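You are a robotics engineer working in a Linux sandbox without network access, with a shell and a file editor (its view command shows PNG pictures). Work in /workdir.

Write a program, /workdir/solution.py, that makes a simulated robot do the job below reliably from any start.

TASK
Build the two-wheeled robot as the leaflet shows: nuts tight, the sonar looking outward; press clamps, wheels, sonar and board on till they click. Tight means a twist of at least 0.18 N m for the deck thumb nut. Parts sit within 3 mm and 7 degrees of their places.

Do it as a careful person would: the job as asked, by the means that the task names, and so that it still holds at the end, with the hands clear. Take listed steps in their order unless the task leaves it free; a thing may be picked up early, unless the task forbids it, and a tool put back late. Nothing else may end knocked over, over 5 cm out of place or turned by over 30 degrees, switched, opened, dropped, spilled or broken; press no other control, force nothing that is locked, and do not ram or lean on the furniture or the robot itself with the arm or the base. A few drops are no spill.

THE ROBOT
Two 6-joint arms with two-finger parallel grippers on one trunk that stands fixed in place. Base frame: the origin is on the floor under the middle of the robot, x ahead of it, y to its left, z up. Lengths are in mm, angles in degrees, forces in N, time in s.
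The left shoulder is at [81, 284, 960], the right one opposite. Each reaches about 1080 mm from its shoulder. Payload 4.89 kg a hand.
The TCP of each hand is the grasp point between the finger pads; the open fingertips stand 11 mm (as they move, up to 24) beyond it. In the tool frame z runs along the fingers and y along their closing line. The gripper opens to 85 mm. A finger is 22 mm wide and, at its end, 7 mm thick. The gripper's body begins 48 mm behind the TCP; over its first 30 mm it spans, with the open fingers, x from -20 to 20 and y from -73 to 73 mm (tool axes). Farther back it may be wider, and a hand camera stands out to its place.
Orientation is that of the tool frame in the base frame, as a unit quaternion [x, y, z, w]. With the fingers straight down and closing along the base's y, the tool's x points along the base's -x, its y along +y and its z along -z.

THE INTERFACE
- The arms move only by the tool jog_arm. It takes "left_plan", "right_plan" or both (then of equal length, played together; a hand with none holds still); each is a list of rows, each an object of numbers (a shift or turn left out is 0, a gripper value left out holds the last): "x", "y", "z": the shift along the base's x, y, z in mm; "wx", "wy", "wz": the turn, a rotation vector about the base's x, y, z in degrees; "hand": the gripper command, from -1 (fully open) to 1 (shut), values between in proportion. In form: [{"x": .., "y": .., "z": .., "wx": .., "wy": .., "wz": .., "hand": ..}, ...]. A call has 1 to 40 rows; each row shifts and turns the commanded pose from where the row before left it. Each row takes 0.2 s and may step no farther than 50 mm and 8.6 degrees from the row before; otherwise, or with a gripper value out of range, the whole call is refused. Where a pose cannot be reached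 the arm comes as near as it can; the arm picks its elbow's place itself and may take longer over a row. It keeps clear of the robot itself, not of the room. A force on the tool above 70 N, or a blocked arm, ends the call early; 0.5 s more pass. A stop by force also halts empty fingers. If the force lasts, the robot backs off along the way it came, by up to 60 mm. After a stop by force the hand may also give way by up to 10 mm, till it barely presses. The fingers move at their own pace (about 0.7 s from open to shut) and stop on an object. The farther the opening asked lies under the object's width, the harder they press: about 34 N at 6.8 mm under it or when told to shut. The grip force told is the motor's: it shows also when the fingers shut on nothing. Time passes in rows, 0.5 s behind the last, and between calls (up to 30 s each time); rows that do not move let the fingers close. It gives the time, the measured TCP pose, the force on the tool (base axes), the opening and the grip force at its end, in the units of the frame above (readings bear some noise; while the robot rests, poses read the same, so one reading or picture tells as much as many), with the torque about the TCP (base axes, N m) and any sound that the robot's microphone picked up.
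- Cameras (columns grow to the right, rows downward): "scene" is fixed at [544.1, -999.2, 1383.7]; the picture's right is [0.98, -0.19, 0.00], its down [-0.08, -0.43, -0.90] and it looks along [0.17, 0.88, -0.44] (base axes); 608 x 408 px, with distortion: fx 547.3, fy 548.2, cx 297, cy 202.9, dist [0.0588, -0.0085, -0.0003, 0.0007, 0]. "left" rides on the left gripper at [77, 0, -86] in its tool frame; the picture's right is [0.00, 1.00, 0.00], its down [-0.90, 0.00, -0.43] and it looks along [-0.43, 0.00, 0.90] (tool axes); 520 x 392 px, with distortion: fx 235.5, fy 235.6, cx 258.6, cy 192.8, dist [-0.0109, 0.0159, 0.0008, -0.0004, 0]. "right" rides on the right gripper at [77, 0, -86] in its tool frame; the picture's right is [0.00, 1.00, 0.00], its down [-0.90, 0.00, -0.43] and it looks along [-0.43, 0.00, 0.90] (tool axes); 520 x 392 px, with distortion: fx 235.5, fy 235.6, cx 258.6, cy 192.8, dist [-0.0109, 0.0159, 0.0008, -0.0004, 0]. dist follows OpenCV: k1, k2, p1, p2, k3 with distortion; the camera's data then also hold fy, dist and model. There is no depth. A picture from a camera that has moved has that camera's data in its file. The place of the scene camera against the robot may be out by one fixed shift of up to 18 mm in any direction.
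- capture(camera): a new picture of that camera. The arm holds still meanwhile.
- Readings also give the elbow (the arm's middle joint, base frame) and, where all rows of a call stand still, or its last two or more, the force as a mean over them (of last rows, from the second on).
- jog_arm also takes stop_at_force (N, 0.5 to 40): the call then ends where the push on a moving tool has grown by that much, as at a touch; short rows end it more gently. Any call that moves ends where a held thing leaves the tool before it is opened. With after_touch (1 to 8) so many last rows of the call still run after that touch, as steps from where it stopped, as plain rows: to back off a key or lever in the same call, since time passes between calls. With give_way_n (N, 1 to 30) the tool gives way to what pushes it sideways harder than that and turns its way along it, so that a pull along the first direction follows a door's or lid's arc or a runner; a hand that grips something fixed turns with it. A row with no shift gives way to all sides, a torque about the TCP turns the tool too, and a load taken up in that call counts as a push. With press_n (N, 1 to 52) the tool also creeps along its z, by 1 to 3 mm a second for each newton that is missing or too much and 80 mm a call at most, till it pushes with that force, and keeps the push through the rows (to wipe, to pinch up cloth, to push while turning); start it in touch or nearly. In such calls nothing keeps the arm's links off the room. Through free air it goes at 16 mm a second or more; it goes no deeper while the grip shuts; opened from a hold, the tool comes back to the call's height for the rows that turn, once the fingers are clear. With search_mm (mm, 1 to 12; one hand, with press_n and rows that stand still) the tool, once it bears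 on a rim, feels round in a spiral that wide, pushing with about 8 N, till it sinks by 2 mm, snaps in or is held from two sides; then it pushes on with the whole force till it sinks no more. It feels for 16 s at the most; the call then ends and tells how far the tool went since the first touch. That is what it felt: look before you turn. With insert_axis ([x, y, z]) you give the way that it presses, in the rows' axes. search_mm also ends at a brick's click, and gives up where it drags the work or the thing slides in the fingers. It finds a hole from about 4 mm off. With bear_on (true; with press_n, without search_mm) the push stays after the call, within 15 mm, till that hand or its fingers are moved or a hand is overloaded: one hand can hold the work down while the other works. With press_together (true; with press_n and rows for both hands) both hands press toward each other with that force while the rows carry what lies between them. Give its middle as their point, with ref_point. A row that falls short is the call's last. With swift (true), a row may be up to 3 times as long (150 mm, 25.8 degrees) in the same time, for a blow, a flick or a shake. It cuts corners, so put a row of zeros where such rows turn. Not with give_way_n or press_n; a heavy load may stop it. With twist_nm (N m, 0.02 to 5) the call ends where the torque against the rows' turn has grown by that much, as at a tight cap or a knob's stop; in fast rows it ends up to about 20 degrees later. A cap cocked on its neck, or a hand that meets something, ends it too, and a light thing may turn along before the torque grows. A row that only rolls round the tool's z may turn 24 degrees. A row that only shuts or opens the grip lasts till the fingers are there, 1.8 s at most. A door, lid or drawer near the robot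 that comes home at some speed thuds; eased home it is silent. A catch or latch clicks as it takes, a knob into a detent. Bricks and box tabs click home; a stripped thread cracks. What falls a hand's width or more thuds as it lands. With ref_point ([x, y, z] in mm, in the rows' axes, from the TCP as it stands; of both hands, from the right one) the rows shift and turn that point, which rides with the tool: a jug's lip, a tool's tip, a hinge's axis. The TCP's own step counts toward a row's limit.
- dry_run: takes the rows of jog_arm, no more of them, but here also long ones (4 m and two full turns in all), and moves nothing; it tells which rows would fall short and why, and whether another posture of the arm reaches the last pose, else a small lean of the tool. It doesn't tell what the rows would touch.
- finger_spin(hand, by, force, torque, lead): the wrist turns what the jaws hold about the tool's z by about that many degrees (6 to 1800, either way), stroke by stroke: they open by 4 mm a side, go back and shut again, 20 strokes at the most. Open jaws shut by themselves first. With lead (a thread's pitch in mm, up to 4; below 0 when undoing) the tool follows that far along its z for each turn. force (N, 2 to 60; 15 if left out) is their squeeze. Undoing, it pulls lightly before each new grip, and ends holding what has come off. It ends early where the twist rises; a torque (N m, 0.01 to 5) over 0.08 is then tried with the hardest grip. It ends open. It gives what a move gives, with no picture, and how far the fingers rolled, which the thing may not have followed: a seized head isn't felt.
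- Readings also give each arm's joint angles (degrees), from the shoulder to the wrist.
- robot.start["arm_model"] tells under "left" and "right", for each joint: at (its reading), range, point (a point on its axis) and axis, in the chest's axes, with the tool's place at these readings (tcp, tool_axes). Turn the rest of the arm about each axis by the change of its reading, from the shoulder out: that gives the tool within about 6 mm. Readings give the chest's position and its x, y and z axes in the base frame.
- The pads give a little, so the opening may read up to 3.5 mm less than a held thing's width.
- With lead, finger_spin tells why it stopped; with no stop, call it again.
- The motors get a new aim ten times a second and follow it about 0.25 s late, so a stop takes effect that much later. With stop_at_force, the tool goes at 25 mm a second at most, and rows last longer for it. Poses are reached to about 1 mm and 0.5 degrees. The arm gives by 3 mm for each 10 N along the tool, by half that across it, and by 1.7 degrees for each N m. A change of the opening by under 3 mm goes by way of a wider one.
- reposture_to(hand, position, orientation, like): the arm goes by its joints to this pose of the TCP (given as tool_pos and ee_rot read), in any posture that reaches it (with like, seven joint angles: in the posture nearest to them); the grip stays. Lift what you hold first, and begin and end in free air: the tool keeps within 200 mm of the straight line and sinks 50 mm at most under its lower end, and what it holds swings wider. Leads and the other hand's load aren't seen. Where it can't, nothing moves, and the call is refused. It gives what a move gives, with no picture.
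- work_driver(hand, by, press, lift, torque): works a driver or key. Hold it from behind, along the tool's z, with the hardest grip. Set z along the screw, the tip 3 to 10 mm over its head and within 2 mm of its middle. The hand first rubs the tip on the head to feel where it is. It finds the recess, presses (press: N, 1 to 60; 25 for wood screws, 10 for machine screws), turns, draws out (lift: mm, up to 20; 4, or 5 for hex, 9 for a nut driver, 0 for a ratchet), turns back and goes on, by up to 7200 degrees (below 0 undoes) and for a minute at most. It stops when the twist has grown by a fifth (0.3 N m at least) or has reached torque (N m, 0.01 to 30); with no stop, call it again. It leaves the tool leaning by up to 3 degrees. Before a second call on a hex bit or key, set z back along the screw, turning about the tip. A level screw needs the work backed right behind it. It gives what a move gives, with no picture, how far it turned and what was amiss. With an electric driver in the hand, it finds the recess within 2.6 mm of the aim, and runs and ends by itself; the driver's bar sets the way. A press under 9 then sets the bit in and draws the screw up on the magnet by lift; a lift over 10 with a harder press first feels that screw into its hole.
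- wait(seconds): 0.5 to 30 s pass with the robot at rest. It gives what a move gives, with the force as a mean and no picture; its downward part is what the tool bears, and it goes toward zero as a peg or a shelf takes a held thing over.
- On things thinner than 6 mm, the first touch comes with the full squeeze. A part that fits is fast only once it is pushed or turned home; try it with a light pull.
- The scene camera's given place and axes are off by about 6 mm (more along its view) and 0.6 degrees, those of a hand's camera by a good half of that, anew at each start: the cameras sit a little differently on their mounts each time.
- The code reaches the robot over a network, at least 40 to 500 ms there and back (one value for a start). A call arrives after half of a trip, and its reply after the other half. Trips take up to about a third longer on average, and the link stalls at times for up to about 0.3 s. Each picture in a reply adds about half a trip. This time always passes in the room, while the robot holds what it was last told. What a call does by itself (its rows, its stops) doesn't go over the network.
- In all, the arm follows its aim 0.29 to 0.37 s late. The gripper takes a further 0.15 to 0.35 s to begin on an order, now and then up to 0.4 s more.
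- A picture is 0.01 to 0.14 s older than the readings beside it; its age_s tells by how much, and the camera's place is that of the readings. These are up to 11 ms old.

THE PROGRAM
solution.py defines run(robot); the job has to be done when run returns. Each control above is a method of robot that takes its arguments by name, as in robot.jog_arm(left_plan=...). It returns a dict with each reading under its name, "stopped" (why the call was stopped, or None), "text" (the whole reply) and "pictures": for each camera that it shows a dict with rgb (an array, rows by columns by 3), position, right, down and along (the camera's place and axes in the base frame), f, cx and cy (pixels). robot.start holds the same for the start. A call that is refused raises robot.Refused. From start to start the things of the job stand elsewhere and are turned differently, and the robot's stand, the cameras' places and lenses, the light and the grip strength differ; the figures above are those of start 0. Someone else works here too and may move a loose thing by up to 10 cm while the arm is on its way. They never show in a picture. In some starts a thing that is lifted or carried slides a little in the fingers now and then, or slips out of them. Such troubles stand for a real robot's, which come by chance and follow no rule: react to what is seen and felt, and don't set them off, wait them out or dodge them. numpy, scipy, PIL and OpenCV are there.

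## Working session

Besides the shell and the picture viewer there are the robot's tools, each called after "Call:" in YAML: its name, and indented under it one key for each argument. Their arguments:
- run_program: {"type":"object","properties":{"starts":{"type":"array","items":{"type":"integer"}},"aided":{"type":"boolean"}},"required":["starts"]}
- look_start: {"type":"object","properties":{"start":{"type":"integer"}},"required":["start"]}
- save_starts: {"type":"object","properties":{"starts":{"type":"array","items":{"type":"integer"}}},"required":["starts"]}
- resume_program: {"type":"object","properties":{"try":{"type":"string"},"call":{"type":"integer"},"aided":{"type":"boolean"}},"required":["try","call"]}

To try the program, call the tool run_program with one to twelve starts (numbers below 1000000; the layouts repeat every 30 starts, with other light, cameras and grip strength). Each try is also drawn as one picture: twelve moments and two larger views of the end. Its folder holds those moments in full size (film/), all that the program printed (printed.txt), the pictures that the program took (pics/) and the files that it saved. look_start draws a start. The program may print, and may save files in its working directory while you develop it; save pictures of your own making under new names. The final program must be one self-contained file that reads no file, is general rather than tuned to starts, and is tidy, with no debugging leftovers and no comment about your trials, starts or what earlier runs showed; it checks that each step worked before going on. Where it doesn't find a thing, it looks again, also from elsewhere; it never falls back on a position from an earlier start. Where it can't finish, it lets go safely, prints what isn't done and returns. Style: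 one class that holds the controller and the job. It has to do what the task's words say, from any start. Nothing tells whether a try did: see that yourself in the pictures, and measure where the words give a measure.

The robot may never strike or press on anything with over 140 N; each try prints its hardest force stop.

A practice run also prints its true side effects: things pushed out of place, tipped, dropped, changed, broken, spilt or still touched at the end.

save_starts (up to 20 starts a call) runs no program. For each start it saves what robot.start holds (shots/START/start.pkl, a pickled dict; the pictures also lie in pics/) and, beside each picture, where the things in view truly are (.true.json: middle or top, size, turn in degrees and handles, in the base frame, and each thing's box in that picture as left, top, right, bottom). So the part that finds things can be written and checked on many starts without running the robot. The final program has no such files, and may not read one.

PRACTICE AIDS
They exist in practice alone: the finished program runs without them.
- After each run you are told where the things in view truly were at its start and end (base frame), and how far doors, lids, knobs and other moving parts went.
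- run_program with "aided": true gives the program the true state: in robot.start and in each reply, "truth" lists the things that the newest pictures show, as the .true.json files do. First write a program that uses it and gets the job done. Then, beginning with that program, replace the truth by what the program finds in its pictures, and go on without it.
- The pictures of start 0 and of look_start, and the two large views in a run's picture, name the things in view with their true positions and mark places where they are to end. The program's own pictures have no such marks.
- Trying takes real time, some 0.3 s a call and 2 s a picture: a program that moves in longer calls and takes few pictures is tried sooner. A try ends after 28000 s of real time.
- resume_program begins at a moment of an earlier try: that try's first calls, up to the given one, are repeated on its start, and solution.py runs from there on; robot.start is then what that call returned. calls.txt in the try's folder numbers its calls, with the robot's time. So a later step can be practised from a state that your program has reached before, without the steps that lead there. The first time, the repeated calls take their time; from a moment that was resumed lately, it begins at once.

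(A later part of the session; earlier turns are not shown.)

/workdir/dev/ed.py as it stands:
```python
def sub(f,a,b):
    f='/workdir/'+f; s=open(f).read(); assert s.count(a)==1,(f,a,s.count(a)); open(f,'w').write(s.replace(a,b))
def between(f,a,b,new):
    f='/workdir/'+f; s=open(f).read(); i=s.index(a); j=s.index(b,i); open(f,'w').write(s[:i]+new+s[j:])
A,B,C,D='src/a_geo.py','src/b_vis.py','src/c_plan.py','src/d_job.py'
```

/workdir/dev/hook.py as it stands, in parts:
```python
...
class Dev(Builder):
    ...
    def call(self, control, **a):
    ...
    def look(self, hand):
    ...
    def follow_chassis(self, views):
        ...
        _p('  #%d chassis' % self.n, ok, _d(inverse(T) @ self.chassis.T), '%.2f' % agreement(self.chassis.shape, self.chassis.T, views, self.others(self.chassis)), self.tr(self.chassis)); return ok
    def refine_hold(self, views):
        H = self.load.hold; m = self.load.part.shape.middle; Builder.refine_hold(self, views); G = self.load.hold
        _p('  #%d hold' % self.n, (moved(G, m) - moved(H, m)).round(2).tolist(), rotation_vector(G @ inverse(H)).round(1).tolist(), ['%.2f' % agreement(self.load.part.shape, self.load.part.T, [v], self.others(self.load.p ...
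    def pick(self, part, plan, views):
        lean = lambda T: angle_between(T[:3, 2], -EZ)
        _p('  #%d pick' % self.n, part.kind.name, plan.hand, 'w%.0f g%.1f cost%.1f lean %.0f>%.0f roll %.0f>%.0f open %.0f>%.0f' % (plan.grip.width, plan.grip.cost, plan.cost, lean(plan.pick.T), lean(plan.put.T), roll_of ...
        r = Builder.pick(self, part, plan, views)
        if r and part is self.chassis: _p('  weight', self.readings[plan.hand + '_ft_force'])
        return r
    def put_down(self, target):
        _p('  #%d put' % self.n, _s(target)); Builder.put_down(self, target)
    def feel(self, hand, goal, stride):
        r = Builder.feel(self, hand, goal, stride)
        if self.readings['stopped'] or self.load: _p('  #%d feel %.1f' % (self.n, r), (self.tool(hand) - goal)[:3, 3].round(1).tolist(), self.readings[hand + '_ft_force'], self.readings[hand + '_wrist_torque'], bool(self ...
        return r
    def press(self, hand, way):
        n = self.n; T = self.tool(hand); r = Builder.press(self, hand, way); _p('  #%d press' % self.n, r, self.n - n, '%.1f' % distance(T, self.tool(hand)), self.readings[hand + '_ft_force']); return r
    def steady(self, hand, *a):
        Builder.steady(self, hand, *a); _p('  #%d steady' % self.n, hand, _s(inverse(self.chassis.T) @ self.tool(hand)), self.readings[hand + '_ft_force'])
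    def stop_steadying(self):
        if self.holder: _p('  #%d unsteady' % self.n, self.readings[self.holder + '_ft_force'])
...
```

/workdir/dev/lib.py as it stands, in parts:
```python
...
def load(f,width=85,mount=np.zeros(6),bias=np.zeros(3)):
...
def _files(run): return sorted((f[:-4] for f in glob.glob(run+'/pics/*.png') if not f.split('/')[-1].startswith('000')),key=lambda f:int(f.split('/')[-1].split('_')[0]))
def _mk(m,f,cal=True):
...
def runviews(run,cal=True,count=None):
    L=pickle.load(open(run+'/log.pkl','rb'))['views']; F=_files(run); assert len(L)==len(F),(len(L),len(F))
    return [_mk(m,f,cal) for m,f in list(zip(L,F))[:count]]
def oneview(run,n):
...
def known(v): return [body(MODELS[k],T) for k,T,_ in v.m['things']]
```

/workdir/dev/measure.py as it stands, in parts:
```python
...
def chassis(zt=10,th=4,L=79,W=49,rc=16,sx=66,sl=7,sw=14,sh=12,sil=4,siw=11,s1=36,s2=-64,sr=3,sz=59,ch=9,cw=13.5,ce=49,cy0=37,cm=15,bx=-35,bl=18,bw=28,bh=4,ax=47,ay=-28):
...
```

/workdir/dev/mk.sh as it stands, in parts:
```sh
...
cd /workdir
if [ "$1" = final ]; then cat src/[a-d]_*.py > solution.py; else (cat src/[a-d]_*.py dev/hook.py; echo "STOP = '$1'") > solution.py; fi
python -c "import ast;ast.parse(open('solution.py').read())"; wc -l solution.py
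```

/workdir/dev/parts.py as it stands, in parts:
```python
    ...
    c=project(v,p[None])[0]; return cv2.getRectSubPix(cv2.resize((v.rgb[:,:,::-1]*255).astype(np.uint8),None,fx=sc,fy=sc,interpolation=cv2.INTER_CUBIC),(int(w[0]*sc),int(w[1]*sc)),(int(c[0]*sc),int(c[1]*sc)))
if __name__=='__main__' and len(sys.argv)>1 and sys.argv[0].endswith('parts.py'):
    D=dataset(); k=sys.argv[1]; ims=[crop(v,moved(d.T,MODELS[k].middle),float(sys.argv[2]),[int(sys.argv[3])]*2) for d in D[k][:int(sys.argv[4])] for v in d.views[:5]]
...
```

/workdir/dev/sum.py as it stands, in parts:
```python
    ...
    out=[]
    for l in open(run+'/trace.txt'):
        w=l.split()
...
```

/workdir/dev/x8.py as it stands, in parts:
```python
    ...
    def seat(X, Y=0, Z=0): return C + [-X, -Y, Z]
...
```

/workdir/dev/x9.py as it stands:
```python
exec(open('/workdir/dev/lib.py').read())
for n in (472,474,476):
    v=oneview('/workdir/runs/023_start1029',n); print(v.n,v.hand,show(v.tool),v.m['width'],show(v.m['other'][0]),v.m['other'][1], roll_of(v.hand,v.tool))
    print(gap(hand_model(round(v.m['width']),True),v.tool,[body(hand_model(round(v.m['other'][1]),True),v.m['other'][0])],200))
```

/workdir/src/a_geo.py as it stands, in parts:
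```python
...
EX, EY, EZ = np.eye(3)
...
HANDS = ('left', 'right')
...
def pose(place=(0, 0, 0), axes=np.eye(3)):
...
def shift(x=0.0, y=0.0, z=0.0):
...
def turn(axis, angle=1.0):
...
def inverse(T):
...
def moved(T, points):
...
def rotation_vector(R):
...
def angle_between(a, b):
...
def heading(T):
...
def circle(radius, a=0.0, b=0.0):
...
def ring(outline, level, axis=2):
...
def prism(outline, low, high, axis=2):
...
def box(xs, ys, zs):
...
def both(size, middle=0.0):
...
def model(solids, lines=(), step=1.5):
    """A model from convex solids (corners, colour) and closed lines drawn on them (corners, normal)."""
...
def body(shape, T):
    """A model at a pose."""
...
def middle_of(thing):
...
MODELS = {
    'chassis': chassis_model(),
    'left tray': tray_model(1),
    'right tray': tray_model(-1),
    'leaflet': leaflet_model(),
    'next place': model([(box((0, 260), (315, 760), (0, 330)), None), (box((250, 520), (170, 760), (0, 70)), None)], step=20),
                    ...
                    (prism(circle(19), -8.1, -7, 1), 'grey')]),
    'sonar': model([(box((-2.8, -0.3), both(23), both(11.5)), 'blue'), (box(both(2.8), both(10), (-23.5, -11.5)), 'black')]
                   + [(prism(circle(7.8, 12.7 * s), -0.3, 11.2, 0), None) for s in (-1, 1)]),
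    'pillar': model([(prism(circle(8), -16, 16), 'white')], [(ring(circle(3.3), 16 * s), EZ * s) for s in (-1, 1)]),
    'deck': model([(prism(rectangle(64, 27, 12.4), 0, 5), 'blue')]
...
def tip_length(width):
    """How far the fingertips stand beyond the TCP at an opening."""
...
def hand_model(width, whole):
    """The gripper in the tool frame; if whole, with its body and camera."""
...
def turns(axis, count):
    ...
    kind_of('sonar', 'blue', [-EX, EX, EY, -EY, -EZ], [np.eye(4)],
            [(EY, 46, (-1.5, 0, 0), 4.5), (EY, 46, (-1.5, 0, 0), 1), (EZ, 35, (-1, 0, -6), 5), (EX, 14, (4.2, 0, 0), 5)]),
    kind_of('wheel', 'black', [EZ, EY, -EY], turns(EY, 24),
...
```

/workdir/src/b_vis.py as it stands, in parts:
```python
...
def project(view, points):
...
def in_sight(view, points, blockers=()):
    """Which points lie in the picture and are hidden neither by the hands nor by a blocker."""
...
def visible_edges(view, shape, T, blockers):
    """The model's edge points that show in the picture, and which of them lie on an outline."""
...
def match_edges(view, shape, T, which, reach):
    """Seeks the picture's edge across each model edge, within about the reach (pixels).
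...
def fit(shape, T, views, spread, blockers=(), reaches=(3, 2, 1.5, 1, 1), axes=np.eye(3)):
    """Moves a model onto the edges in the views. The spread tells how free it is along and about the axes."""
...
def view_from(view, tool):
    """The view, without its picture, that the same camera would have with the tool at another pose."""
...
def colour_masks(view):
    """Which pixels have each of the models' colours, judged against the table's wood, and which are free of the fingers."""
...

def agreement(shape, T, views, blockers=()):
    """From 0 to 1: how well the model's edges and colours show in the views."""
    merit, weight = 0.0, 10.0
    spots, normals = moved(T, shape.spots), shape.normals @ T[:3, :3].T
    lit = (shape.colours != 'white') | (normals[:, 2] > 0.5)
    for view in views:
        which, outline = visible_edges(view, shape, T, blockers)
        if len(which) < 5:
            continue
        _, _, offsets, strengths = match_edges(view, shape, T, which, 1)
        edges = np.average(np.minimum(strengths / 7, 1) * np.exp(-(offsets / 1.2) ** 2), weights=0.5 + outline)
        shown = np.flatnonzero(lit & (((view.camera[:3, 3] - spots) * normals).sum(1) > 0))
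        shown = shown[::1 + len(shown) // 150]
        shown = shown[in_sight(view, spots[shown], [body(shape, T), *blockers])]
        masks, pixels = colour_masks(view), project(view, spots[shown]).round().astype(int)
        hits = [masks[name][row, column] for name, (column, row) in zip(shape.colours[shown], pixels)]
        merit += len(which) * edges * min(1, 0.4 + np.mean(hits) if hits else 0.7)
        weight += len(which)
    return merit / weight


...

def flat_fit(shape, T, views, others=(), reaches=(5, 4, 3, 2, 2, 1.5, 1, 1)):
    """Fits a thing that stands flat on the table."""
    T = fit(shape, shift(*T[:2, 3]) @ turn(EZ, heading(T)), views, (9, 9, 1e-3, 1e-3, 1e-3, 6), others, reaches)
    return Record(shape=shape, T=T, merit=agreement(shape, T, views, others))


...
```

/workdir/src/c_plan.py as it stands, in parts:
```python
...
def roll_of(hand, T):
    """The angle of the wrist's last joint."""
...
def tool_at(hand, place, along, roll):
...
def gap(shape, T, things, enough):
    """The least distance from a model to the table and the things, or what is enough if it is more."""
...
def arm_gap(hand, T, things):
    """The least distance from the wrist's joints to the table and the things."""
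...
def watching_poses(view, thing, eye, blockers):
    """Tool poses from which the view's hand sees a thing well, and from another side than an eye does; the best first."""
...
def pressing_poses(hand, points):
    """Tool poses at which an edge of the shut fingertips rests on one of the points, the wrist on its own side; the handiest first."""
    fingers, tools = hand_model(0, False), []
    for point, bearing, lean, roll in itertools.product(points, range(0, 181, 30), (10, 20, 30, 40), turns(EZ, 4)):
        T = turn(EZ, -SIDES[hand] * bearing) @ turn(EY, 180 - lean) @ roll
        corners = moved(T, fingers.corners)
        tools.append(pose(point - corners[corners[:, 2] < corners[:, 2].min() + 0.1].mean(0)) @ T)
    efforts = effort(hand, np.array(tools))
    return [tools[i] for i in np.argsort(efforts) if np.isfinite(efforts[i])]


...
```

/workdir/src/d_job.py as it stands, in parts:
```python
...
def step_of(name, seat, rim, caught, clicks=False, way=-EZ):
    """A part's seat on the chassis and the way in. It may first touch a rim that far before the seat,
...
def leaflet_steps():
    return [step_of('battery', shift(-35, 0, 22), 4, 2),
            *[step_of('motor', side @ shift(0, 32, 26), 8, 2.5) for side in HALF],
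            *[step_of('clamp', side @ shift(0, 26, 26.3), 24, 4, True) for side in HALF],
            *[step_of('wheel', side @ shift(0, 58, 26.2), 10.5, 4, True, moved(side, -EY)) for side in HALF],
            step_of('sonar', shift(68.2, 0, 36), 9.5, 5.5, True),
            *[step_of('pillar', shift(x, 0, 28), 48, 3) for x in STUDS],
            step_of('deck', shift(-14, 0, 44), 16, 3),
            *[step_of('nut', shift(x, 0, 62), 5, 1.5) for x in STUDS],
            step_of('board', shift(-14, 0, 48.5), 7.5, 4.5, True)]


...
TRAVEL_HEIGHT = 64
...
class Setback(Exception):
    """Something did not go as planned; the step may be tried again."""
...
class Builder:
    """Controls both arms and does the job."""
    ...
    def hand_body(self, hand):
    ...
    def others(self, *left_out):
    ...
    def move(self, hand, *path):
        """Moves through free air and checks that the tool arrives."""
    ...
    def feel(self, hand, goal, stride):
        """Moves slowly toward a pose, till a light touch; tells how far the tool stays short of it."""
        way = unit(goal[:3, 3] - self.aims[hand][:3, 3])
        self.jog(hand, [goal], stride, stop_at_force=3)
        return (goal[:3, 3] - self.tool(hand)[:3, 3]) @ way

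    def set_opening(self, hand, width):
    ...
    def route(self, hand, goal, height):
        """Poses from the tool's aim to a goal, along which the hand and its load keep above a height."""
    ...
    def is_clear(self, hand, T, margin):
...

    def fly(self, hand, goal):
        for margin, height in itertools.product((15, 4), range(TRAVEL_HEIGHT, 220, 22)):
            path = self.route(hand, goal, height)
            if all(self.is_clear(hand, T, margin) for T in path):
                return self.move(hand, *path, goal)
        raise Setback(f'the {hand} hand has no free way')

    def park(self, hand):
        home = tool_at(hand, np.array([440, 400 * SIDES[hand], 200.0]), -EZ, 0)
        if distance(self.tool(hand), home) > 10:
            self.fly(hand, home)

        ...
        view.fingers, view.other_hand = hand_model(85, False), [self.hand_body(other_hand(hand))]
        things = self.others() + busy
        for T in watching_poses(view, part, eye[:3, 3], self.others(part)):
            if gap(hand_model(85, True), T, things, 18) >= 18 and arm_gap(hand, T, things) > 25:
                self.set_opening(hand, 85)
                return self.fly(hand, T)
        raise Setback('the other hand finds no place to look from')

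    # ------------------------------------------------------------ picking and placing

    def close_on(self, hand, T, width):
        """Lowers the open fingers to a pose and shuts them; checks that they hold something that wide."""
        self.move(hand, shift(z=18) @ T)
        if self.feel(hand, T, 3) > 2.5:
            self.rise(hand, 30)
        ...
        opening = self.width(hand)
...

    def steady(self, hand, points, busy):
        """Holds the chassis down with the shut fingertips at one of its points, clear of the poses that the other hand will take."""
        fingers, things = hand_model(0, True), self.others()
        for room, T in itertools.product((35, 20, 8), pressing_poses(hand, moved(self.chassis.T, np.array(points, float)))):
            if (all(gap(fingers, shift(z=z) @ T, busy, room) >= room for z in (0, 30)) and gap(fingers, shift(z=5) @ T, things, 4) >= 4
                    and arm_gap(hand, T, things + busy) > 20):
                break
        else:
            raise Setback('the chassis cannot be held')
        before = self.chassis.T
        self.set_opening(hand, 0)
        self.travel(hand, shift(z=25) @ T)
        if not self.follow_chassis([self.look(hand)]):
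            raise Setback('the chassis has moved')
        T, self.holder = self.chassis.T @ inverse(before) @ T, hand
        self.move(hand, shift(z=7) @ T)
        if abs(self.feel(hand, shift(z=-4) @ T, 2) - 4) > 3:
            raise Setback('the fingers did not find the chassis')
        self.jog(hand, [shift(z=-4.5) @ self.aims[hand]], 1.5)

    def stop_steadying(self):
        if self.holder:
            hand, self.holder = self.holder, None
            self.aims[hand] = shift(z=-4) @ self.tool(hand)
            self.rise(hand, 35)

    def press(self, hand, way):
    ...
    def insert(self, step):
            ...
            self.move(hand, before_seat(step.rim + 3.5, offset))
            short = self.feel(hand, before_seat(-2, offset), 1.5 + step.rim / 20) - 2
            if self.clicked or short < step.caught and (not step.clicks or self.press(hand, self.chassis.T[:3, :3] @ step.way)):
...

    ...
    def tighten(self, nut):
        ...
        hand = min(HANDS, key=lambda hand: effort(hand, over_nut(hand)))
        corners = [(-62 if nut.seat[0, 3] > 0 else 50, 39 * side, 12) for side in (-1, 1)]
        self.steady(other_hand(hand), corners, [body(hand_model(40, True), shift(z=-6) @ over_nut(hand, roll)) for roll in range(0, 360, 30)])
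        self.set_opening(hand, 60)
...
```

Call:
run_program:
  starts: [1029]

```text
start 1029: the program ran to its end; ended at 24 s after 13 calls; force stops 0; side effects: none; picture: runs/025_start1029/film.png
truly, at the start (base frame, mm): robot chassis middle [812.0, -72.0, 770.0], turned 158.0 degrees; drive motor middle [675.0, 98.0, 754.0], turned -93.0 degrees; deck pillar middle [652.0, -140.0, 756.0], turned -2.0 degrees; drive motor middle [675.0, -258.0, 754.0], turned -89.0 degrees; deck pillar middle [579.0, -64.0, 756.0], turned 100.0 degrees; battery pack middle [932.0, 155.0, 750.0], turned -171.0 degrees; top deck middle [754.0, 281.0, 754.0], turned -176.0 degrees; motor clamp middle [718.0, 179.0, 758.0], turned -174.0 degrees; motor clamp middle [679.0, -189.0, 756.0], turned 3.0 degrees; drive wheel middle [675.0, 215.0, 770.0], turned 71.0 degrees; drive wheel middle [675.0, -375.0, 770.0], turned 69.0 degrees; deck thumb nut middle [654.0, 305.0, 747.0], turned -57.0 degrees; deck thumb nut middle [776.0, -345.0, 751.0], turned 61.0 degrees; control board middle [817.0, -504.0, 749.0], turned 58.0 degrees; sonar head middle [848.0, -294.0, 751.0], turned -65.0 degrees; first robot tray middle [740.0, 145.0, 747.0], turned -90.0 degrees
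truly, at the end (base frame, mm): robot chassis middle [812.0, -72.0, 770.0], turned 158.0 degrees; drive motor middle [675.0, 98.0, 754.0], turned -93.0 degrees; deck pillar middle [652.0, -140.0, 756.0], turned -2.0 degrees; drive motor middle [675.0, -258.0, 754.0], turned -89.0 degrees; deck pillar middle [579.0, -64.0, 756.0], turned 100.0 degrees; battery pack middle [932.0, 155.0, 750.0], turned -171.0 degrees; top deck middle [754.0, 281.0, 754.0], turned -176.0 degrees; motor clamp middle [718.0, 179.0, 758.0], turned -174.0 degrees; motor clamp middle [679.0, -189.0, 756.0], turned 3.0 degrees; drive wheel middle [675.0, 215.0, 770.0], turned 71.0 degrees; drive wheel middle [675.0, -375.0, 770.0], turned 69.0 degrees; deck thumb nut middle [654.0, 305.0, 747.0], turned -57.0 degrees; deck thumb nut middle [776.0, -345.0, 751.0], turned 61.0 degrees; control board middle [817.0, -504.0, 749.0], turned 58.0 degrees; sonar head middle [848.0, -294.0, 751.0], turned -65.0 degrees; first robot tray middle [740.0, 145.0, 747.0], turned -90.0 degrees
]
chest axes: [[1.0, 0.0001, 0.0], [-0.0001, 1.0, 0.0], [0.0, 0.0, 1.0]]
t: 15.2
left_tool_pos: [731.1, 35.1, 919.7]
left_ee_rot: [0.724, 0.69, 0.001, 0.003]
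left_ft_force: [0.4, 0.9, 1.0]
left_mean force: [0.29, -0.13, -0.43]
left_wrist_torque: [-0.02, 0.01, -0.04]
left_width: 52.3
left_finger_force: 0.1
left_joint angles: [19.9, 42.2, 0.0, 64.7, 107.2, 90.0, -72.9]
left_elbow: [327.5, 314.8, 1275.4]
right_tool_pos: [768.1, -54.3, 943.4]
right_ee_rot: [-0.245, 0.907, 0.331, -0.09]
right_ft_force: [0.3, 0.0, 0.0]
right_mean force: [-0.15, -0.07, -0.2]
right_wrist_torque: [0.0, -0.02, 0.0]
right_width: 0.0
right_finger_force: 20.6
right_joint angles: [7.0, 50.5, 0.0, 49.8, 81.9, 53.8, -29.4]
right_elbow: [383.7, -373.2, 1229.1]
left joints allow a turn about the tool's z of: [100.0, -240.0]
chest position: [-0.1, 0.1, 960.0]
chest axes: [[1.0, 0.0, 0.0], [0.0, 1.0, 0.0], [0.0, 0.0, 1.0]]
t: 16.6
left_tool_pos: [731.1, 14.9, 919.7]
left_ee_rot: [0.724, 0.69, 0.001, 0.003]
left_ft_force: [-0.1, -0.4, 0.5]
left_mean force: [0.01, -0.24, 0.09]
left_wrist_torque: [0.01, -0.04, 0.01]
left_width: 52.3
left_finger_force: 0.0
left_joint angles: [21.3, 43.7, 0.0, 61.9, 106.0, 90.0, -71.5]
left_elbow: [332.3, 308.1, 1267.3]
right_tool_pos: [768.1, -54.3, 943.4]
right_ee_rot: [-0.245, 0.907, 0.331, -0.09]
right_ft_force: [-0.9, -0.5, 0.6]
right_mean force: [0.06, 0.18, -0.16]
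right_wrist_torque: [-0.01, -0.03, -0.01]
right_width: 0.0
right_finger_force: 20.3
right_joint angles: [7.0, 50.5, 0.0, 49.8, 81.9, 53.8, -29.4]
right_elbow: [383.7, -373.2, 1229.1]
left joints allow a turn about the tool's z of: [100.0, -240.0]
chest position: [-0.1, 0.1, 960.0]
chest axes: [[1.0, 0.0, 0.0], [0.0, 1.0, 0.0], [0.0, 0.0, 1.0]]
every row is in reach
every row is in reach
100 3.1000000000000014 -73.29678381455042 -88.94016085854517 t: 22.0
left_tool_pos: [731.6, 240.3, 939.3]
left_ee_rot: [0.724, 0.69, 0.001, 0.003]
left_ft_force: [-0.3, 1.1, 0.7]
left_mean force: [-0.02, 0.01, -0.09]
left_wrist_torque: [0.0, -0.01, 0.01]
left_width: 0.0
left_finger_force: 18.6
left_joint angles: [3.8, 30.7, 0.0, 81.0, 111.9, 89.9, -89.0]
left
200 2.3000000000000007 -73.29678381455042 -88.94016085854517 t: 24.3
left_tool_pos: [731.6, 240.3, 939.3]
left_ee_rot: [0.724, 0.69, 0.001, 0.003]
left_ft_force: [-0.8, 0.0, -0.2]
left_mean force: [0.0, -0.14, 0.16]
left_wrist_torque: [-0.02, 0.01, -0.03]
left_width: 0.0
left_finger_force: 18.5
left_joint angles: [3.8, 30.7, 0.0, 81.0, 111.9, 89.9, -89.0]
lef
```

```bash
cd /workdir && cat > /tmp/e.py <<'EOF'
exec(open('/workdir/dev/ed.py').read())
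between(A,"    'sonar': model(","    'pillar': model(","""    'sonar': model([(box((-2.7, 0), both(22.9), both(11.4)), 'blue'), (box(both(2.5), both(10), (-23.3, -11.4)), 'black')]
                   + [(prism(circle(7.85, 12.9 * s), 0, 10.9, 0), None) for s in (-1, 1)],
                   [(ring(circle(6.2, 12.9 * s), 10.9, 0), EX) for s in (-1, 1)]),
""")
sub(A,"[(EY, 46, (-1.5, 0, 0), 4.5), (EY, 46, (-1.5, 0, 0), 1), (EZ, 35, (-1, 0, -6), 5), (EX, 14, (4.2, 0, 0), 5)]","[(EY, 46, (-1.4, 0, 0), 4.5), (EY, 46, (-1.4, 0, 0), 1), (EZ, 35, (-1, 0, -6), 5), (EX, 14, (4.2, 0, 0), 5)]")
sub(B,'''def agreement(shape, T, views, blockers=()):
    """From 0 to 1: how well the model's edges and colours show in the views."""
    merit, weight = 0.0, 10.0
    spots, normals = moved(T, shape.spots), shape.normals @ T[:3, :3].T
    lit = (shape.colours != 'white') | (normals[:, 2] > 0.5)
    for view in views:
        which, outline = visible_edges(view, shape, T, blockers)
        if len(which) < 5:
            continue
        _, _, offsets, strengths = match_edges(view, shape, T, which, 1)
        edges = np.average(np.minimum(strengths / 7, 1) * np.exp(-(offsets / 1.2) ** 2), weights=0.5 + outline)
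        shown = np.flatnonzero(lit & (((view.camera[:3, 3] - spots) * normals).sum(1) > 0))
        shown = shown[::1 + len(shown) // 150]
        shown = shown[in_sight(view, spots[shown], [body(shape, T), *blockers])]
        masks, pixels = colour_masks(view), project(view, spots[shown]).round().astype(int)
        hits = [masks[name][row, column] for name, (column, row) in zip(shape.colours[shown], pixels)]
        merit += len(which) * edges * min(1, 0.4 + np.mean(hits) if hits else 0.7)
        weight += len(which)
    return merit / weight
''','''def edge_agreement(shape, T, view, blockers):
    """From 0 to 1: how well the model's edges show in a view; and how many of its edge points are in sight."""
    which, outline = visible_edges(view, shape, T, blockers)
    if len(which) < 5:
        return 0, 0
    _, _, offsets, strengths = match_edges(view, shape, T, which, 1)
    return np.average(np.minimum(strengths / 7, 1) * np.exp(-(offsets / 1.2) ** 2), weights=0.5 + outline), len(which)


def colour_agreement(shape, T, view, blockers):
    """From 0.4 to 1: how well the model's colours show in a view."""
    spots, normals = moved(T, shape.spots), shape.normals @ T[:3, :3].T
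    lit = (shape.colours != 'white') | (normals[:, 2] > 0.5)
    shown = np.flatnonzero(lit & (((view.camera[:3, 3] - spots) * normals).sum(1) > 0))
    shown = shown[::1 + len(shown) // 150]
    shown = shown[in_sight(view, spots[shown], [body(shape, T), *blockers])]
    if not len(shown):
        return 0.7
    masks, pixels = colour_masks(view), project(view, spots[shown]).round().astype(int)
    return min(1, 0.4 + np.mean([masks[name][row, column] for name, (column, row) in zip(shape.colours[shown], pixels)]))


def agreement(shape, T, views, blockers=()):
    """From 0 to 1: how well the model's edges and colours show in the views."""
    merit, weight = 0.0, 10.0
    for view in views:
        edges, count = edge_agreement(shape, T, view, blockers)
        if count:
            merit, weight = merit + count * edges * colour_agreement(shape, T, view, blockers), weight + count
    return merit / weight
''')
EOF
python /tmp/e.py; cat > dev/holdtest.py <<'EOF'
exec(open('/workdir/dev/lib.py').read())
NM={'battery':'pack','sonar':'head'}
def cases(pattern):
    for run in sorted(glob.glob('/workdir/runs/'+pattern)):
        L=pickle.load(open(run+'/log.pkl','rb'))['views']; F=_files(run); last=None
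        ns=[int(l.split()[0][1:]) for l in open(run+'/trace.txt') if ' hold ' in l]
        for i,m in enumerate(L):
            if m['n'] in ns and (last is None or m['n']-last>12):
                last=m['n']; V=[_mk(L[i-1],F[i-1]),_mk(m,F[i])]; k,H=V[0].m['load']; K=known(V[0])
                b=min([b for b in K if b.shape is MODELS[k]],key=lambda b:np.linalg.norm(middle_of(b)-V[0].tool[:3,3]))
                tr=[np.array(t['centre'])-(0,0,740) for v in V for t in v.c['truth'] if t['name'].endswith(NM.get(k,k))]
                yield run[-13:],m['n'],k,V,b,[c for c in K if c is not b],min(tr,key=lambda c:np.linalg.norm(c-middle_of(b))) if tr else None
def refit(shape,T0,views,others):
    tool=views[0].tool; pads = tool @ shift(z=tip_length(views[0].m['width']) - 5)
    def merit(T):
        return np.sqrt(np.prod([edge_agreement(shape,T,v,others)[0]+.05 for v in views]))-0.005*np.linalg.norm(rotation_vector(inverse(T0)@T))
    starts = [pads @ shift(z=z) @ turn(EY, angle) @ inverse(pads) @ T0 for z, angle in itertools.product((0, 5), (0, -12, 12))]
    fits = [fit(shape, start, views, (2, 0.3, 3, 1, 6, 1), others, axes=tool[:3, :3]) for start in starts]
    T=max(fits,key=merit); return T,merit(T),merit(T0)
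if __name__=='__main__':
  for run,n,k,V,b,O,tr in cases(sys.argv[1]):
    T,m1,m0=refit(b.shape,b.T,V,O); tool=V[0].tool[:3,:3]
    e=lambda T:((tr-moved(T,b.shape.middle))@tool).round(1).tolist() if tr is not None else None
    S=V[0].tool@shift(1,0,4)@turn(EY,9)@inverse(V[0].tool)@T; T2,m2,m3=refit(b.shape,S,V,O)
    print(run,n,k,'%.2f>%.2f'%(m0,m1),e(b.T),e(T),(rotation_vector(T@inverse(b.T))@tool).round(0).tolist(),'| %.2f>%.2f'%(m3,m2),e(T2),(rotation_vector(T2@inverse(T))@tool).round(0)[1])
EOF
OMP_NUM_THREADS=1 python dev/holdtest.py '02[23]_start102[29]' | sed 's/, / /g; s/_start//'
```

```text
Traceback (most recent call last):
  File "/workdir/dev/holdtest.py", line 21, in <module>
    for run,n,k,V,b,O,tr in cases(sys.argv[1]):
                            ~~~~~^^^^^^^^^^^^^
  File "/workdir/dev/holdtest.py", line 9, in cases
    last=m['n']; V=[_mk(L[i-1],F[i-1]),_mk(m,F[i])]; k,H=V[0].m['load']; K=known(V[0])
                                                     ^^^
TypeError: cannot unpack non-iterable NoneType object
```

```bash
cd /workdir && sed -i "s/if m\['n'\] in ns and (last is None or m\['n'\]-last>12):/if m['n'] in ns and L[i-1]['load'] and L[i-1]['n']==m['n']-1 and (last is None or m['n']-last>12):/" dev/holdtest.py && OMP_NUM_THREADS=1 python dev/holdtest.py '02[23]_start102[29]' | sed 's/, / /g; s/_start//'
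```

```text
0231022 127 battery 0.37>0.85 [0.1 -0.1 0.6] [-0.9 0.6 0.7] [0.0 0.0 -0.0] | 0.17>0.81 [-0.9 0.7 0.7] -0.0
0231022 155 motor 0.78>0.84 [-0.3 -0.7 0.9] [-0.4 -0.5 1.0] [-0.0 0.0 0.0] | 0.46>0.61 [-2.4 -0.5 -0.8] -1.0
0231022 180 motor 0.69>0.86 [-0.2 0.3 1.0] [0.2 0.7 1.1] [-0.0 -0.0 0.0] | 0.42>0.65 [-1.1 0.7 -0.1] 1.0
0231022 214 clamp 0.53>0.69 [-0.7 0.2 0.2] [0.2 0.4 0.2] [0.0 -0.0 1.0] | 0.32>0.66 [0.0 0.4 0.2] 1.0
0231022 241 clamp 0.56>0.69 [0.8 -0.5 0.4] [0.5 0.1 0.3] [1.0 -1.0 1.0] | 0.37>0.67 [0.2 0.4 0.3] 1.0
0231022 266 wheel 0.72>0.75 [0.4 -0.6 0.4] [0.3 -0.4 0.2] [0.0 0.0 -0.0] | 0.22>0.71 [0.3 -0.4 0.2] 0.0
0231022 344 wheel 0.70>0.75 [0.1 -0.5 0.1] [-0.2 -0.3 0.4] [0.0 0.0 -0.0] | 0.23>0.70 [-0.1 -0.2 0.5] 0.0
0231022 385 wheel 0.71>0.77 [0.5 0.5 0.1] [0.2 0.3 0.2] [0.0 0.0 -0.0] | 0.23>0.72 [0.2 0.3 0.2] 0.0
0231022 423 wheel 0.64>0.77 [-0.6 0.4 1.1] [-0.1 0.8 0.9] [0.0 0.0 -0.0] | 0.30>0.73 [-0.0 0.9 0.8] 0.0
0231022 465 sonar 0.53>0.79 [-1.4 0.4 0.1] [-0.5 0.0 0.5] [-0.0 -0.0 0.0] | 0.35>0.59 [-5.1 0.2 -1.4] 16.0
0231022 505 sonar 0.50>0.78 [-1.9 0.9 0.5] [-0.5 0.4 0.6] [-0.0 -0.0 0.0] | 0.31>0.62 [-4.3 0.7 -1.4] 14.0
0231022 520 sonar 0.62>0.64 [-4.9 0.8 -1.1] [-3.9 0.7 -2.0] [0.0 -0.0 -0.0] | 0.25>0.42 [-7.1 0.7 -3.9] -1.0
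0231022 535 sonar 0.61>0.62 [-3.6 0.4 -1.5] [-3.0 0.4 -2.0] [0.0 0.0 -0.0] | 0.24>0.43 [-7.2 0.5 -4.3] 7.0
0231022 550 sonar 0.54>0.60 [-3.8 0.4 -2.3] [-3.1 0.3 -2.5] [0.0 0.0 0.0] | 0.29>0.41 [-8.8 0.4 -4.9] 11.0
0231022 565 sonar 0.59>0.62 [-4.4 0.6 -1.9] [-4.0 0.8 -2.0] [-0.0 0.0 -0.0] | 0.25>0.38 [-10.3 0.9 -4.5] 13.0
0231022 619 sonar 0.62>0.79 [-0.4 0.5 -0.0] [0.0 0.0 0.4] [-0.0 -0.0 0.0] | 0.36>0.60 [-4.1 0.3 -1.3] 14.0
0231022 661 pillar 0.46>0.73 [-0.5 -0.5 0.1] [-0.4 0.1 0.1] [1.0 1.0 0.0] | 0.36>0.58 [-2.0 0.2 -1.2] -3.0
0231022 686 pillar 0.66>0.74 [0.1 -0.3 -0.6] [-0.2 -0.1 0.3] [-0.0 -1.0 0.0] | 0.28>0.69 [-0.4 -0.1 0.3] -0.0
0231022 737 deck 0.58>0.86 [-0.8 -0.9 0.8] [-0.8 -0.2 0.5] [-0.0 0.0 0.0] | 0.31>0.81 [-0.9 -0.1 0.5] -0.0
0231022 761 nut 0.51>0.57 [-0.3 -0.5 0.5] [-0.2 -0.3 1.0] [-0.0 0.0 -0.0] | 0.32>0.41 [-4.1 -0.2 -0.2] -5.0
0231029 98 battery 0.80>0.83 [0.2 -0.4 0.6] [0.3 -0.6 0.6] [-0.0 -0.0 -0.0] | 0.33>0.42 [-5.1 -0.8 -0.1] 18.0
0231029 122 motor 0.69>0.88 [-0.9 -0.6 1.0] [-0.8 -0.3 0.5] [0.0 -0.0 0.0] | 0.40>0.81 [-1.0 -0.2 0.2] -0.0
0231029 153 motor 0.74>0.81 [-0.6 -1.0 -0.1] [-0.9 -0.8 0.1] [0.0 -0.0 -0.0] | 0.47>0.60 [-2.9 -0.7 -1.3] 1.0
0231029 181 clamp 0.66>0.67 [-0.2 -0.5 -0.4] [-0.2 -0.3 -0.0] [-0.0 0.0 -1.0] | 0.39>0.64 [-0.3 -0.3 -0.2] 3.0
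0231029 203 clamp 0.57>0.69 [-1.5 -0.9 0.3] [-0.1 -0.8 -0.3] [0.0 0.0 -0.0] | 0.42>0.61 [-0.6 -0.9 -0.8] 0.0
0231029 224 wheel 0.63>0.77 [-0.0 -0.3 1.6] [0.2 -0.1 0.9] [0.0 0.0 0.0] | 0.23>0.73 [0.2 -0.0 0.9] 0.0
0231029 305 wheel 0.70>0.78 [0.6 -1.2 0.3] [0.8 -0.8 0.4] [0.0 0.0 -0.0] | 0.23>0.74 [0.7 -0.7 0.4] -0.0
0231029 427 wheel 0.69>0.75 [0.5 -0.2 0.4] [0.8 0.1 0.3] [0.0 0.0 0.0] | 0.31>0.71 [0.8 0.2 0.3] 0.0
0231029 466 wheel 0.72>0.74 [0.1 -0.5 0.2] [0.4 -0.4 0.1] [0.0 0.0 0.0] | 0.31>0.70 [0.4 -0.4 0.1] 0.0
0231029 511 wheel 0.69>0.76 [-0.3 -0.4 -0.0] [-0.1 -0.1 -0.4] [0.0 0.0 -0.0] | 0.26>0.73 [-0.1 -0.1 -0.4] 0.0
0231029 558 wheel 0.47>0.82 [-0.4 1.0 0.8] [-0.2 0.3 0.3] [-0.0 3.0 0.0] | 0.39>0.47 [-2.6 -0.6 -0.5] -3.0
0231029 710 wheel 0.49>0.80 [-0.4 0.8 0.5] [-0.2 0.0 0.6] [0.0 4.0 0.0] | 0.36>0.45 [-7.0 -0.3 -1.9] 19.0
0231029 840 wheel 0.48>0.80 [-0.6 0.1 0.3] [-0.4 -0.5 -0.0] [0.0 5.0 -0.0] | 0.37>0.47 [-3.0 -0.7 -1.6] 8.0
```

```bash
cd /workdir && sed -i 's/starts = \[pads @ shift(z=z) @ turn(EY, angle) @ inverse(pads) @ T0 for z, angle in itertools.product((0, 5), (0, -12, 12))\]/starts = [pads @ shift(x,0,z) @ turn(EY, angle) @ inverse(pads) @ T0 for x,z, angle in itertools.product((-3,0,3),(-4,0, 5), (0, -12, 12))]/' dev/holdtest.py && time OMP_NUM_THREADS=1 python dev/holdtest.py '023_start1022' | sed 's/, / /g; s/_start//'
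```

```text
0231022 127 battery 0.37>0.85 [0.1 -0.1 0.6] [-0.9 0.6 0.7] [0.0 0.0 -0.0] | 0.17>0.81 [-0.9 0.7 0.7] 0.0
0231022 155 motor 0.78>0.84 [-0.3 -0.7 0.9] [-0.4 -0.5 1.0] [-0.0 0.0 0.0] | 0.46>0.80 [-0.4 -0.4 1.0] 0.0
0231022 180 motor 0.69>0.86 [-0.2 0.3 1.0] [0.2 0.7 1.1] [-0.0 -0.0 0.0] | 0.42>0.82 [0.2 0.7 1.1] 0.0
0231022 214 clamp 0.53>0.70 [-0.7 0.2 0.2] [0.1 0.4 0.2] [-0.0 0.0 1.0] | 0.32>0.66 [0.1 0.4 0.2] 0.0
0231022 241 clamp 0.56>0.70 [0.8 -0.5 0.4] [0.5 0.2 0.4] [1.0 -0.0 1.0] | 0.37>0.68 [0.4 0.3 0.4] 0.0
0231022 266 wheel 0.72>0.75 [0.4 -0.6 0.4] [0.3 -0.4 0.2] [0.0 0.0 -0.0] | 0.22>0.71 [0.3 -0.4 0.2] 0.0
0231022 344 wheel 0.70>0.75 [0.1 -0.5 0.1] [-0.2 -0.3 0.4] [0.0 0.0 -0.0] | 0.23>0.70 [-0.1 -0.2 0.5] 0.0
0231022 385 wheel 0.71>0.77 [0.5 0.5 0.1] [0.2 0.3 0.2] [0.0 0.0 -0.0] | 0.23>0.72 [0.2 0.3 0.2] 0.0
0231022 423 wheel 0.64>0.77 [-0.6 0.4 1.1] [-0.1 0.8 0.9] [0.0 0.0 -0.0] | 0.30>0.73 [-0.0 0.9 0.8] 0.0
0231022 465 sonar 0.53>0.79 [-1.4 0.4 0.1] [-0.4 0.0 0.5] [-0.0 -0.0 0.0] | 0.35>0.75 [-0.4 -0.1 0.5] -0.0
0231022 505 sonar 0.50>0.78 [-1.9 0.9 0.5] [-0.5 0.5 0.6] [-0.0 -0.0 0.0] | 0.32>0.74 [-0.5 0.2 0.6] -0.0
0231022 520 sonar 0.62>0.74 [-4.9 0.8 -1.1] [-0.6 0.5 0.3] [1.0 -13.0 -0.0] | 0.28>0.76 [-0.4 0.4 0.2] -0.0
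0231022 535 sonar 0.61>0.76 [-3.6 0.4 -1.5] [0.3 0.1 0.3] [0.0 -13.0 -0.0] | 0.30>0.77 [0.4 -0.1 0.3] -0.0
0231022 550 sonar 0.54>0.71 [-3.8 0.4 -2.3] [0.1 0.1 -0.2] [0.0 -12.0 0.0] | 0.27>0.73 [0.2 -0.1 -0.3] 0.0
0231022 565 sonar 0.59>0.75 [-4.4 0.6 -1.9] [-0.7 0.5 0.3] [0.0 -13.0 -0.0] | 0.28>0.75 [-0.6 0.4 0.1] -0.0
0231022 619 sonar 0.62>0.79 [-0.4 0.5 -0.0] [0.0 0.0 0.4] [-0.0 -0.0 0.0] | 0.36>0.74 [0.0 -0.1 0.4] 0.0
0231022 661 pillar 0.46>0.73 [-0.5 -0.5 0.1] [-0.4 0.1 0.1] [1.0 1.0 0.0] | 0.36>0.72 [-0.4 0.3 0.2] -0.0
0231022 686 pillar 0.66>0.74 [0.1 -0.3 -0.6] [-0.2 -0.1 0.3] [-0.0 -1.0 0.0] | 0.28>0.70 [-0.3 -0.0 0.2] 1.0
0231022 737 deck 0.58>0.86 [-0.8 -0.9 0.8] [-0.8 -0.2 0.5] [-0.0 0.0 -0.0] | 0.31>0.82 [-0.9 -0.1 0.5] -0.0
0231022 761 nut 0.51>0.57 [-0.3 -0.5 0.5] [-0.2 -0.3 1.0] [-0.0 0.0 -0.0] | 0.32>0.54 [-0.3 -0.1 1.1] 0.0
real	1m26.513s
user	1m26.256s
sys	0m0.324s
```

```bash
cd /workdir && python dev/sum.py 022_start1029 x | sed 's/.*deck#/deck#/' | cut -c1-1500; grep -n "#7[3-9][0-9]\|#8[0-9][0-9]" runs/022_start1029/trace.txt | cut -c1-230 | head -50
```

```text
deck#445 s.92 Pl8>0 0 | nut#469 Pl h1/26 9 8 8 8 8 8 8 8 8 8 8 8 8 h4/1 !!left arm fell short#541 put [stopped in row 9 (left hand): the force on the tool passed i] put h3/0 10 s- s- s.24 | nut#602 s.71 Pl h1/26 8 7 7 8 8 7 8 7 8 7 8 8 8 2 !!nut does not go in#674 put 6 | nut#685 Pl h4/8 2 2 3 3 3 2 2 2 3 2 2 3 3 -1 st [it has come off its thread and is still held 100.0] POP !!nut is not tight#779 | nut#786 st [the grip shut on nothing 18.0] !!nut is not tight#804 | nut#810 st [the grip shut on nothing 0.0] !!nut is not tight#828 |end t1739 calls 830 pics 211 real 1945 cpu 177
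322:  #730 feel 4.4 [-0.5, 0.2, 4.4] [0.0, -0.2, 1.2] [-0.01, -0.02, -0.01] True 26.0
323:  #732 hold [0.0, 0.0, 0.0] [0.0, 0.0, 0.0] 0.70 truth[-3.1, 0.1, 3.1]
324:  #732 chassis True [0.16 -0.11 -0.00|-0.0 0.0 0.1] 0.78 truth[-0.3, -0.5, -0.0]
325:  #734 feel 4.7 [0.7, -0.4, 4.7] [0.6, 0.0, 0.2] [-0.02, -0.02, 0.02] True 26.0
326:  #736 hold [0.0, 0.0, 0.0] [0.0, 0.0, 0.0] 0.66 truth[-3.1, 1.0, 3.5]
327:  #736 chassis True [-0.14 0.03 0.00|0.0 -0.0 -0.0] 0.77 truth[-0.4, -0.5, -0.0]
328:  #738 feel 4.3 [-0.1, 0.4, 4.3] [-0.4, 0.8, 0.1] [-0.01, -0.04, 0.03] True 26.0
329:  #740 hold [0.0, 0.0, 0.0] [0.0, 0.0, 0.0] 0.69 truth[-3.0, 0.1, 3.6]
330:  #740 chassis True [-0.05 0.14 -0.00|0.0 0.0 0.0] 0.78 truth[-0.4, -0.3, 0.0]
331:  #742 feel 4.5 [0.1, -0.5, 4.5] [0.9, -0.4, 0.4] [0.02, -0.02, -0.02] True 26.0
332:  #744 hold [0.0, 0.0, 0.0] [0.0, 0.0, 0.0] 0.71 truth[-2.9, 0.3, 2.8]
333:  #744 chassis True [0.03 -0.13 0.00|-0.0 -0.0 -0.1] 0.76 truth[-0.4, -0.5, -0.0]
334:  #746 feel 4.6 [-0.4, 0.3, 4.6] [-0.5, -0.4, 0.9] [0.02, 0.0, -0.02] True 26.0
335:  #748 hold [0.0, 0.0, 0.0] [0.0, 0.0, 0.0] 0.68 truth[-2.8, -0.1, 3.3]
336:  #748 chassis True [-0.05 -0.06 -0.00|0.0 0.0 0.1] 0.78 truth[-0.5, -0.5, -0.0]
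337:  #750 feel 4.8 [0.2, 0.2, 4.8] [0.1, -0.1, 0.3] [0.01, 0.03, -0.01] True 26.0
338:  #752 hold [0.0, 0.0, 0.0] [0.0, 0.0, 0.0] 0.69 truth[-3.3, 0.8, 3.7]
339:  #752 chassis True [-0.07 0.11 0.00|-0.0 -0.0 -0.1] 0.75 truth[-0.5, -0.4, -0.0]
340:  #754 feel 0.6 [0.2, -0.6, 0.6] [-1.2, 0.7, 0.2] [0.0, -0.02, -0.01] False 26.0
341:  #757 chassis True [0.63 0.24 -0.00|0.0 0.0 0.3] 0.81 truth[0.2, -0.3, 0.0]
342:  #761 chassis True [0.49 -1.29 0.00|0.0 -0.0 -0.2] 0.70 truth[0.3, -1.7, -0.0]
343:  #764 steady right [0.4 68.1 34.8|179.9 50.1 89.8] 51.7
344:  #767 chassis True [-0.30 1.29 -0.00|-0.0 0.0 0.2] 0.76 truth[0.4, -0.4, 0.0]
345:   #775 stopped it has come off its thread and is still held 100.0
346:   #775 heard pop
347:  #779 SETBACK the nut is not tight
348:  #786 chassis True [-1.07 -0.25 0.00|0.0 -0.0 -1.0] 0.73 truth[-0.7, -0.3, -0.0]
349:t1621 #786 do_step nut
350:  #789 chassis True [0.59 -1.26 0.00|0.0 0.0 -0.3] 0.72 truth[-0.5, -1.7, -0.0]
351:  #792 steady right [0.9 67.2 33.9|-179.9 49.9 90.0] 51.7
352:  #795 chassis True [-0.17 0.97 -0.00|-0.0 0.0 -0.1] 0.76 truth[-0.4, 0.3, 0.0]
353:   #800 stopped the grip shut on nothing 18.0
354:  #804 SETBACK the nut is not tight
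355:  #810 chassis True [-0.67 -0.25 0.00|-0.0 -0.0 -0.7] 0.71 truth[-0.1, 0.2, -0.0]
356:t1683 #810 do_step nut
357:  #813 chassis True [0.07 -0.37 -0.00|0.0 0.0 -0.1] 0.77 truth[-0.2, -0.1, -0.0]
358:  #816 steady right [0.0 64.9 37.4|179.9 30.0 89.7] 52.0
359:  #819 chassis True [-0.03 0.32 -0.00|-0.0 -0.0 0.1] 0.76 truth[-0.1, 0.2, -0.0]
360:   #824 stopped the grip shut on nothing 0.0
361:  #828 SETBACK the nut is not tight
```

```bash
cd /workdir && cat > /tmp/e.py <<'EOF'
exec(open('/workdir/dev/ed.py').read())
sub(B,'''def flat_fit(shape''','''def slid_fit(part, pads, views, others):
    """The pose of a held part, which may have slid or turned between the pads."""
    def merit(T):
        edges = [edge_agreement(part.shape, T, view, others)[0] + 0.05 for view in views]
        return np.sqrt(np.prod(edges)) - 0.005 * np.linalg.norm(rotation_vector(inverse(part.T) @ T))

    slides = [shift(x, 0, z) @ turn(EY, angle) for x in (-3, 0, 3) for z in (-4, 0, 5) for angle in (-12, 0, 12)]
    fits = [fit(part.shape, pads @ slide @ inverse(pads) @ part.T, views, (2, 0.3, 3, 1, 6, 1), others, axes=pads[:3, :3]) for slide in slides]
    best = max(fits, key=merit)
    return best if merit(best) > merit(part.T) + 0.08 else part.T


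def flat_fit(shape''')
between(D,"    def refine_hold(self, views):","    # ------------------------------------------------------------ picking",'''    def refine_hold(self, views):
        """Fits the carried part to both hands' pictures, in case it has slid in the fingers."""
        load, tool = self.load, self.tool(self.load.hand)
        load.part.T = slid_fit(load.part, tool @ shift(z=tip_length(load.width) - 5), views, self.others(load.part))
        load.hold = inverse(tool) @ load.part.T

    def watch(self, hand, busy):
        """Brings a hand's camera to where it sees the carried part from the side."""
        part, carrier, things = self.load.part, self.load.hand, self.others() + busy
        eye = view_from(self.last_views[carrier], self.tool(carrier)).camera[:3, 3]
        view = view_from(self.last_views[hand], self.tool(hand))
        view.fingers, view.other_hand = hand_model(85, False), [self.hand_body(carrier)]
        self.set_opening(hand, 85)
        for T in watching_poses(view, part, eye, self.others(part)):
            path = gap(hand_model(85, True), T, things, 18) >= 18 and arm_gap(hand, T, things) > 25 and self.free_path(hand, T)
            if path:
                return self.move(hand, *path)
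        raise Setback('the other hand finds no place to look from')

''')
between(D,"    def fly(self, hand, goal):","    def park(",'''    def free_path(self, hand, goal):
        """The lowest route to a goal that is clear of everything, or None."""
        for margin, height in itertools.product((15, 4), range(TRAVEL_HEIGHT, 220, 22)):
            path = self.route(hand, goal, height)
            if all(self.is_clear(hand, T, margin) for T in path):
                return [*path, goal]

    def fly(self, hand, goal):
        path = self.free_path(hand, goal)
        if not path:
            raise Setback(f'the {hand} hand has no free way')
        self.move(hand, *path)

''')
sub(D,'''    def feel(self, hand, goal, stride):''','''    def feel(self, hand, goal, stride, force=3):''')
sub(D,'''stride, stop_at_force=3)''','''stride, stop_at_force=force)''')
between(D,"    def steady(self, hand, points, busy):","    def press(self",'''    def steady(self, hand, points, busy):
        """Holds the chassis down with the shut fingertips at one of its points, clear of the poses that the other hand will take."""
        fingers, things, before = hand_model(0, True), self.others(), self.chassis.T
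        self.set_opening(hand, 0)
        for room, T in itertools.product((35, 20, 8), pressing_poses(hand, moved(before, np.array(points, float)))):
            if (all(gap(fingers, shift(z=z) @ T, busy, room) >= room for z in (0, 30)) and gap(fingers, shift(z=7) @ T, things, 4) >= 4
                    and arm_gap(hand, T, things + busy) > 20 and self.free_path(hand, shift(z=25) @ T)):
                break
        else:
            raise Setback('the chassis cannot be held')
        self.fly(hand, shift(z=25) @ T)
        if not self.follow_chassis([self.look(hand)]):
            raise Setback('the chassis has moved')
        T, self.holder = self.chassis.T @ inverse(before) @ T, hand
        self.move(hand, shift(z=7) @ T)
        if abs(self.feel(hand, shift(z=-4) @ T, 2) - 4) > 3:
            raise Setback('the fingers did not find the chassis')
        self.call('jog_arm', **{f'{hand}_plan': [{}] * 8}, press_n=20, bear_on=True, insert_axis=[0, 0, -1])

    def stop_steadying(self):
        if self.holder:
            hand, self.holder = self.holder, None
            self.call('jog_arm', **{f'{hand}_plan': [{'z': 11}] * 4 + [{}, {}]})
            self.aims[hand] = self.tool(hand)

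''')
sub(D,"step_of('wheel', side @ shift(0, 58, 26.2), 10.5, 4, True, moved(side, -EY))","step_of('wheel', side @ shift(0, 58, 26.4), 10.5, 4, True, moved(side, -EY))")
sub(D,"step_of('sonar', shift(68.2, 0, 36), 9.5, 5.5, True)","step_of('sonar', shift(68.2, 0, 36), 9.5, 7.5, True)")
sub(D,"1.5 + step.rim / 20) - 2","1.5 + step.rim / 20, 6 if self.holder else 3) - 2")
sub(D,'''        corners = [(-62 if nut.seat[0, 3] > 0 else 50, 39 * side, 12) for side in (-1, 1)]
''','''        corners = [(x, 39 * side, 12) for x in ((-66,) if nut.seat[0, 3] > 0 else (45, 55)) for side in (-1, 1)]
        self.park(hand)
''')
sub(C,"range(0, 181, 30), (10, 20, 30, 40), turns(EZ, 4))","range(0, 181, 30), (10, 20, 30, 40, 50), turns(EZ, 4))")
sub('dev/hook.py',"    def feel(self, hand, goal, stride):\n        r = Builder.feel(self, hand, goal, stride)","    def feel(self, hand, goal, *a):\n        r = Builder.feel(self, hand, goal, *a)")
EOF
python /tmp/e.py; cat > dev/x9.py <<'EOF'
exec(open('/workdir/dev/lib.py').read())
v=oneview('/workdir/runs/023_start1022',790); K=known(v)
ch=[b for b in K if b.shape is MODELS['chassis']][0]
fingers=hand_model(0,True)
for X,pts in ((36,[(-66,39,12),(-66,-39,12)]),(-64,[(x,y,12) for x in (45,55) for y in (-39,39)])):
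  nut=body(MODELS['nut'],ch.T@shift(X,0,62))
  def over_nut(hand, roll=0): return tool_at(hand, nut.T[:3, 3] + EZ * (tip_length(25.6) - 1.5), -EZ, roll)
  for hand in HANDS:
    oh=HANDS[1-HANDS.index(hand)]
    busy=[body(hand_model(40, True), shift(z=-6) @ over_nut(hand, roll)) for roll in range(0, 360, 30)]
    P=pressing_poses(oh,moved(ch.T,np.array(pts,float))); R=[]
    for T in P:
        R.append((min(gap(fingers,shift(z=z)@T,busy,50) for z in (0,30)),gap(fingers,shift(z=7)@T,K,6),arm_gap(oh,T,K+busy),angle_between(T[:3,2],-EZ),heading(pose(axes=np.c_[T[:3,2],T[:3,2],T[:3,2]])),roll_of(oh,T)))
    R=np.array(R); ok=(R[:,1]>=4)&(R[:,2]>20)
    print(X,hand,len(P),ok.sum(),(ok&(R[:,0]>8)).sum(),R[ok][np.argsort(-R[ok][:,0])][:3].round(0).tolist())
EOF
OMP_NUM_THREADS=1 python dev/x9.py
```

```text
36 left 243 4 1 [[9.0, 5.0, 44.0, 50.0, 90.0, -10.0], [5.0, 5.0, 45.0, 50.0, 90.0, 80.0], [-4.0, 5.0, 25.0, 40.0, 90.0, -12.0]]
36 right 239 6 1 [[9.0, 5.0, 43.0, 50.0, -90.0, 5.0], [7.0, 4.0, 29.0, 40.0, -120.0, -29.0], [7.0, 4.0, 29.0, 40.0, -120.0, 151.0]]
-64 left 512 32 20 [[12.0, 6.0, 46.0, 50.0, 30.0, 3.0], [12.0, 4.0, 49.0, 50.0, 60.0, -146.0], [12.0, 4.0, 49.0, 50.0, 60.0, 34.0]]
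-64 right 504 39 24 [[12.0, 6.0, 50.0, 50.0, -30.0, -6.0], [12.0, 4.0, 57.0, 50.0, -60.0, -39.0], [12.0, 4.0, 57.0, 50.0, -60.0, 141.0]]
```

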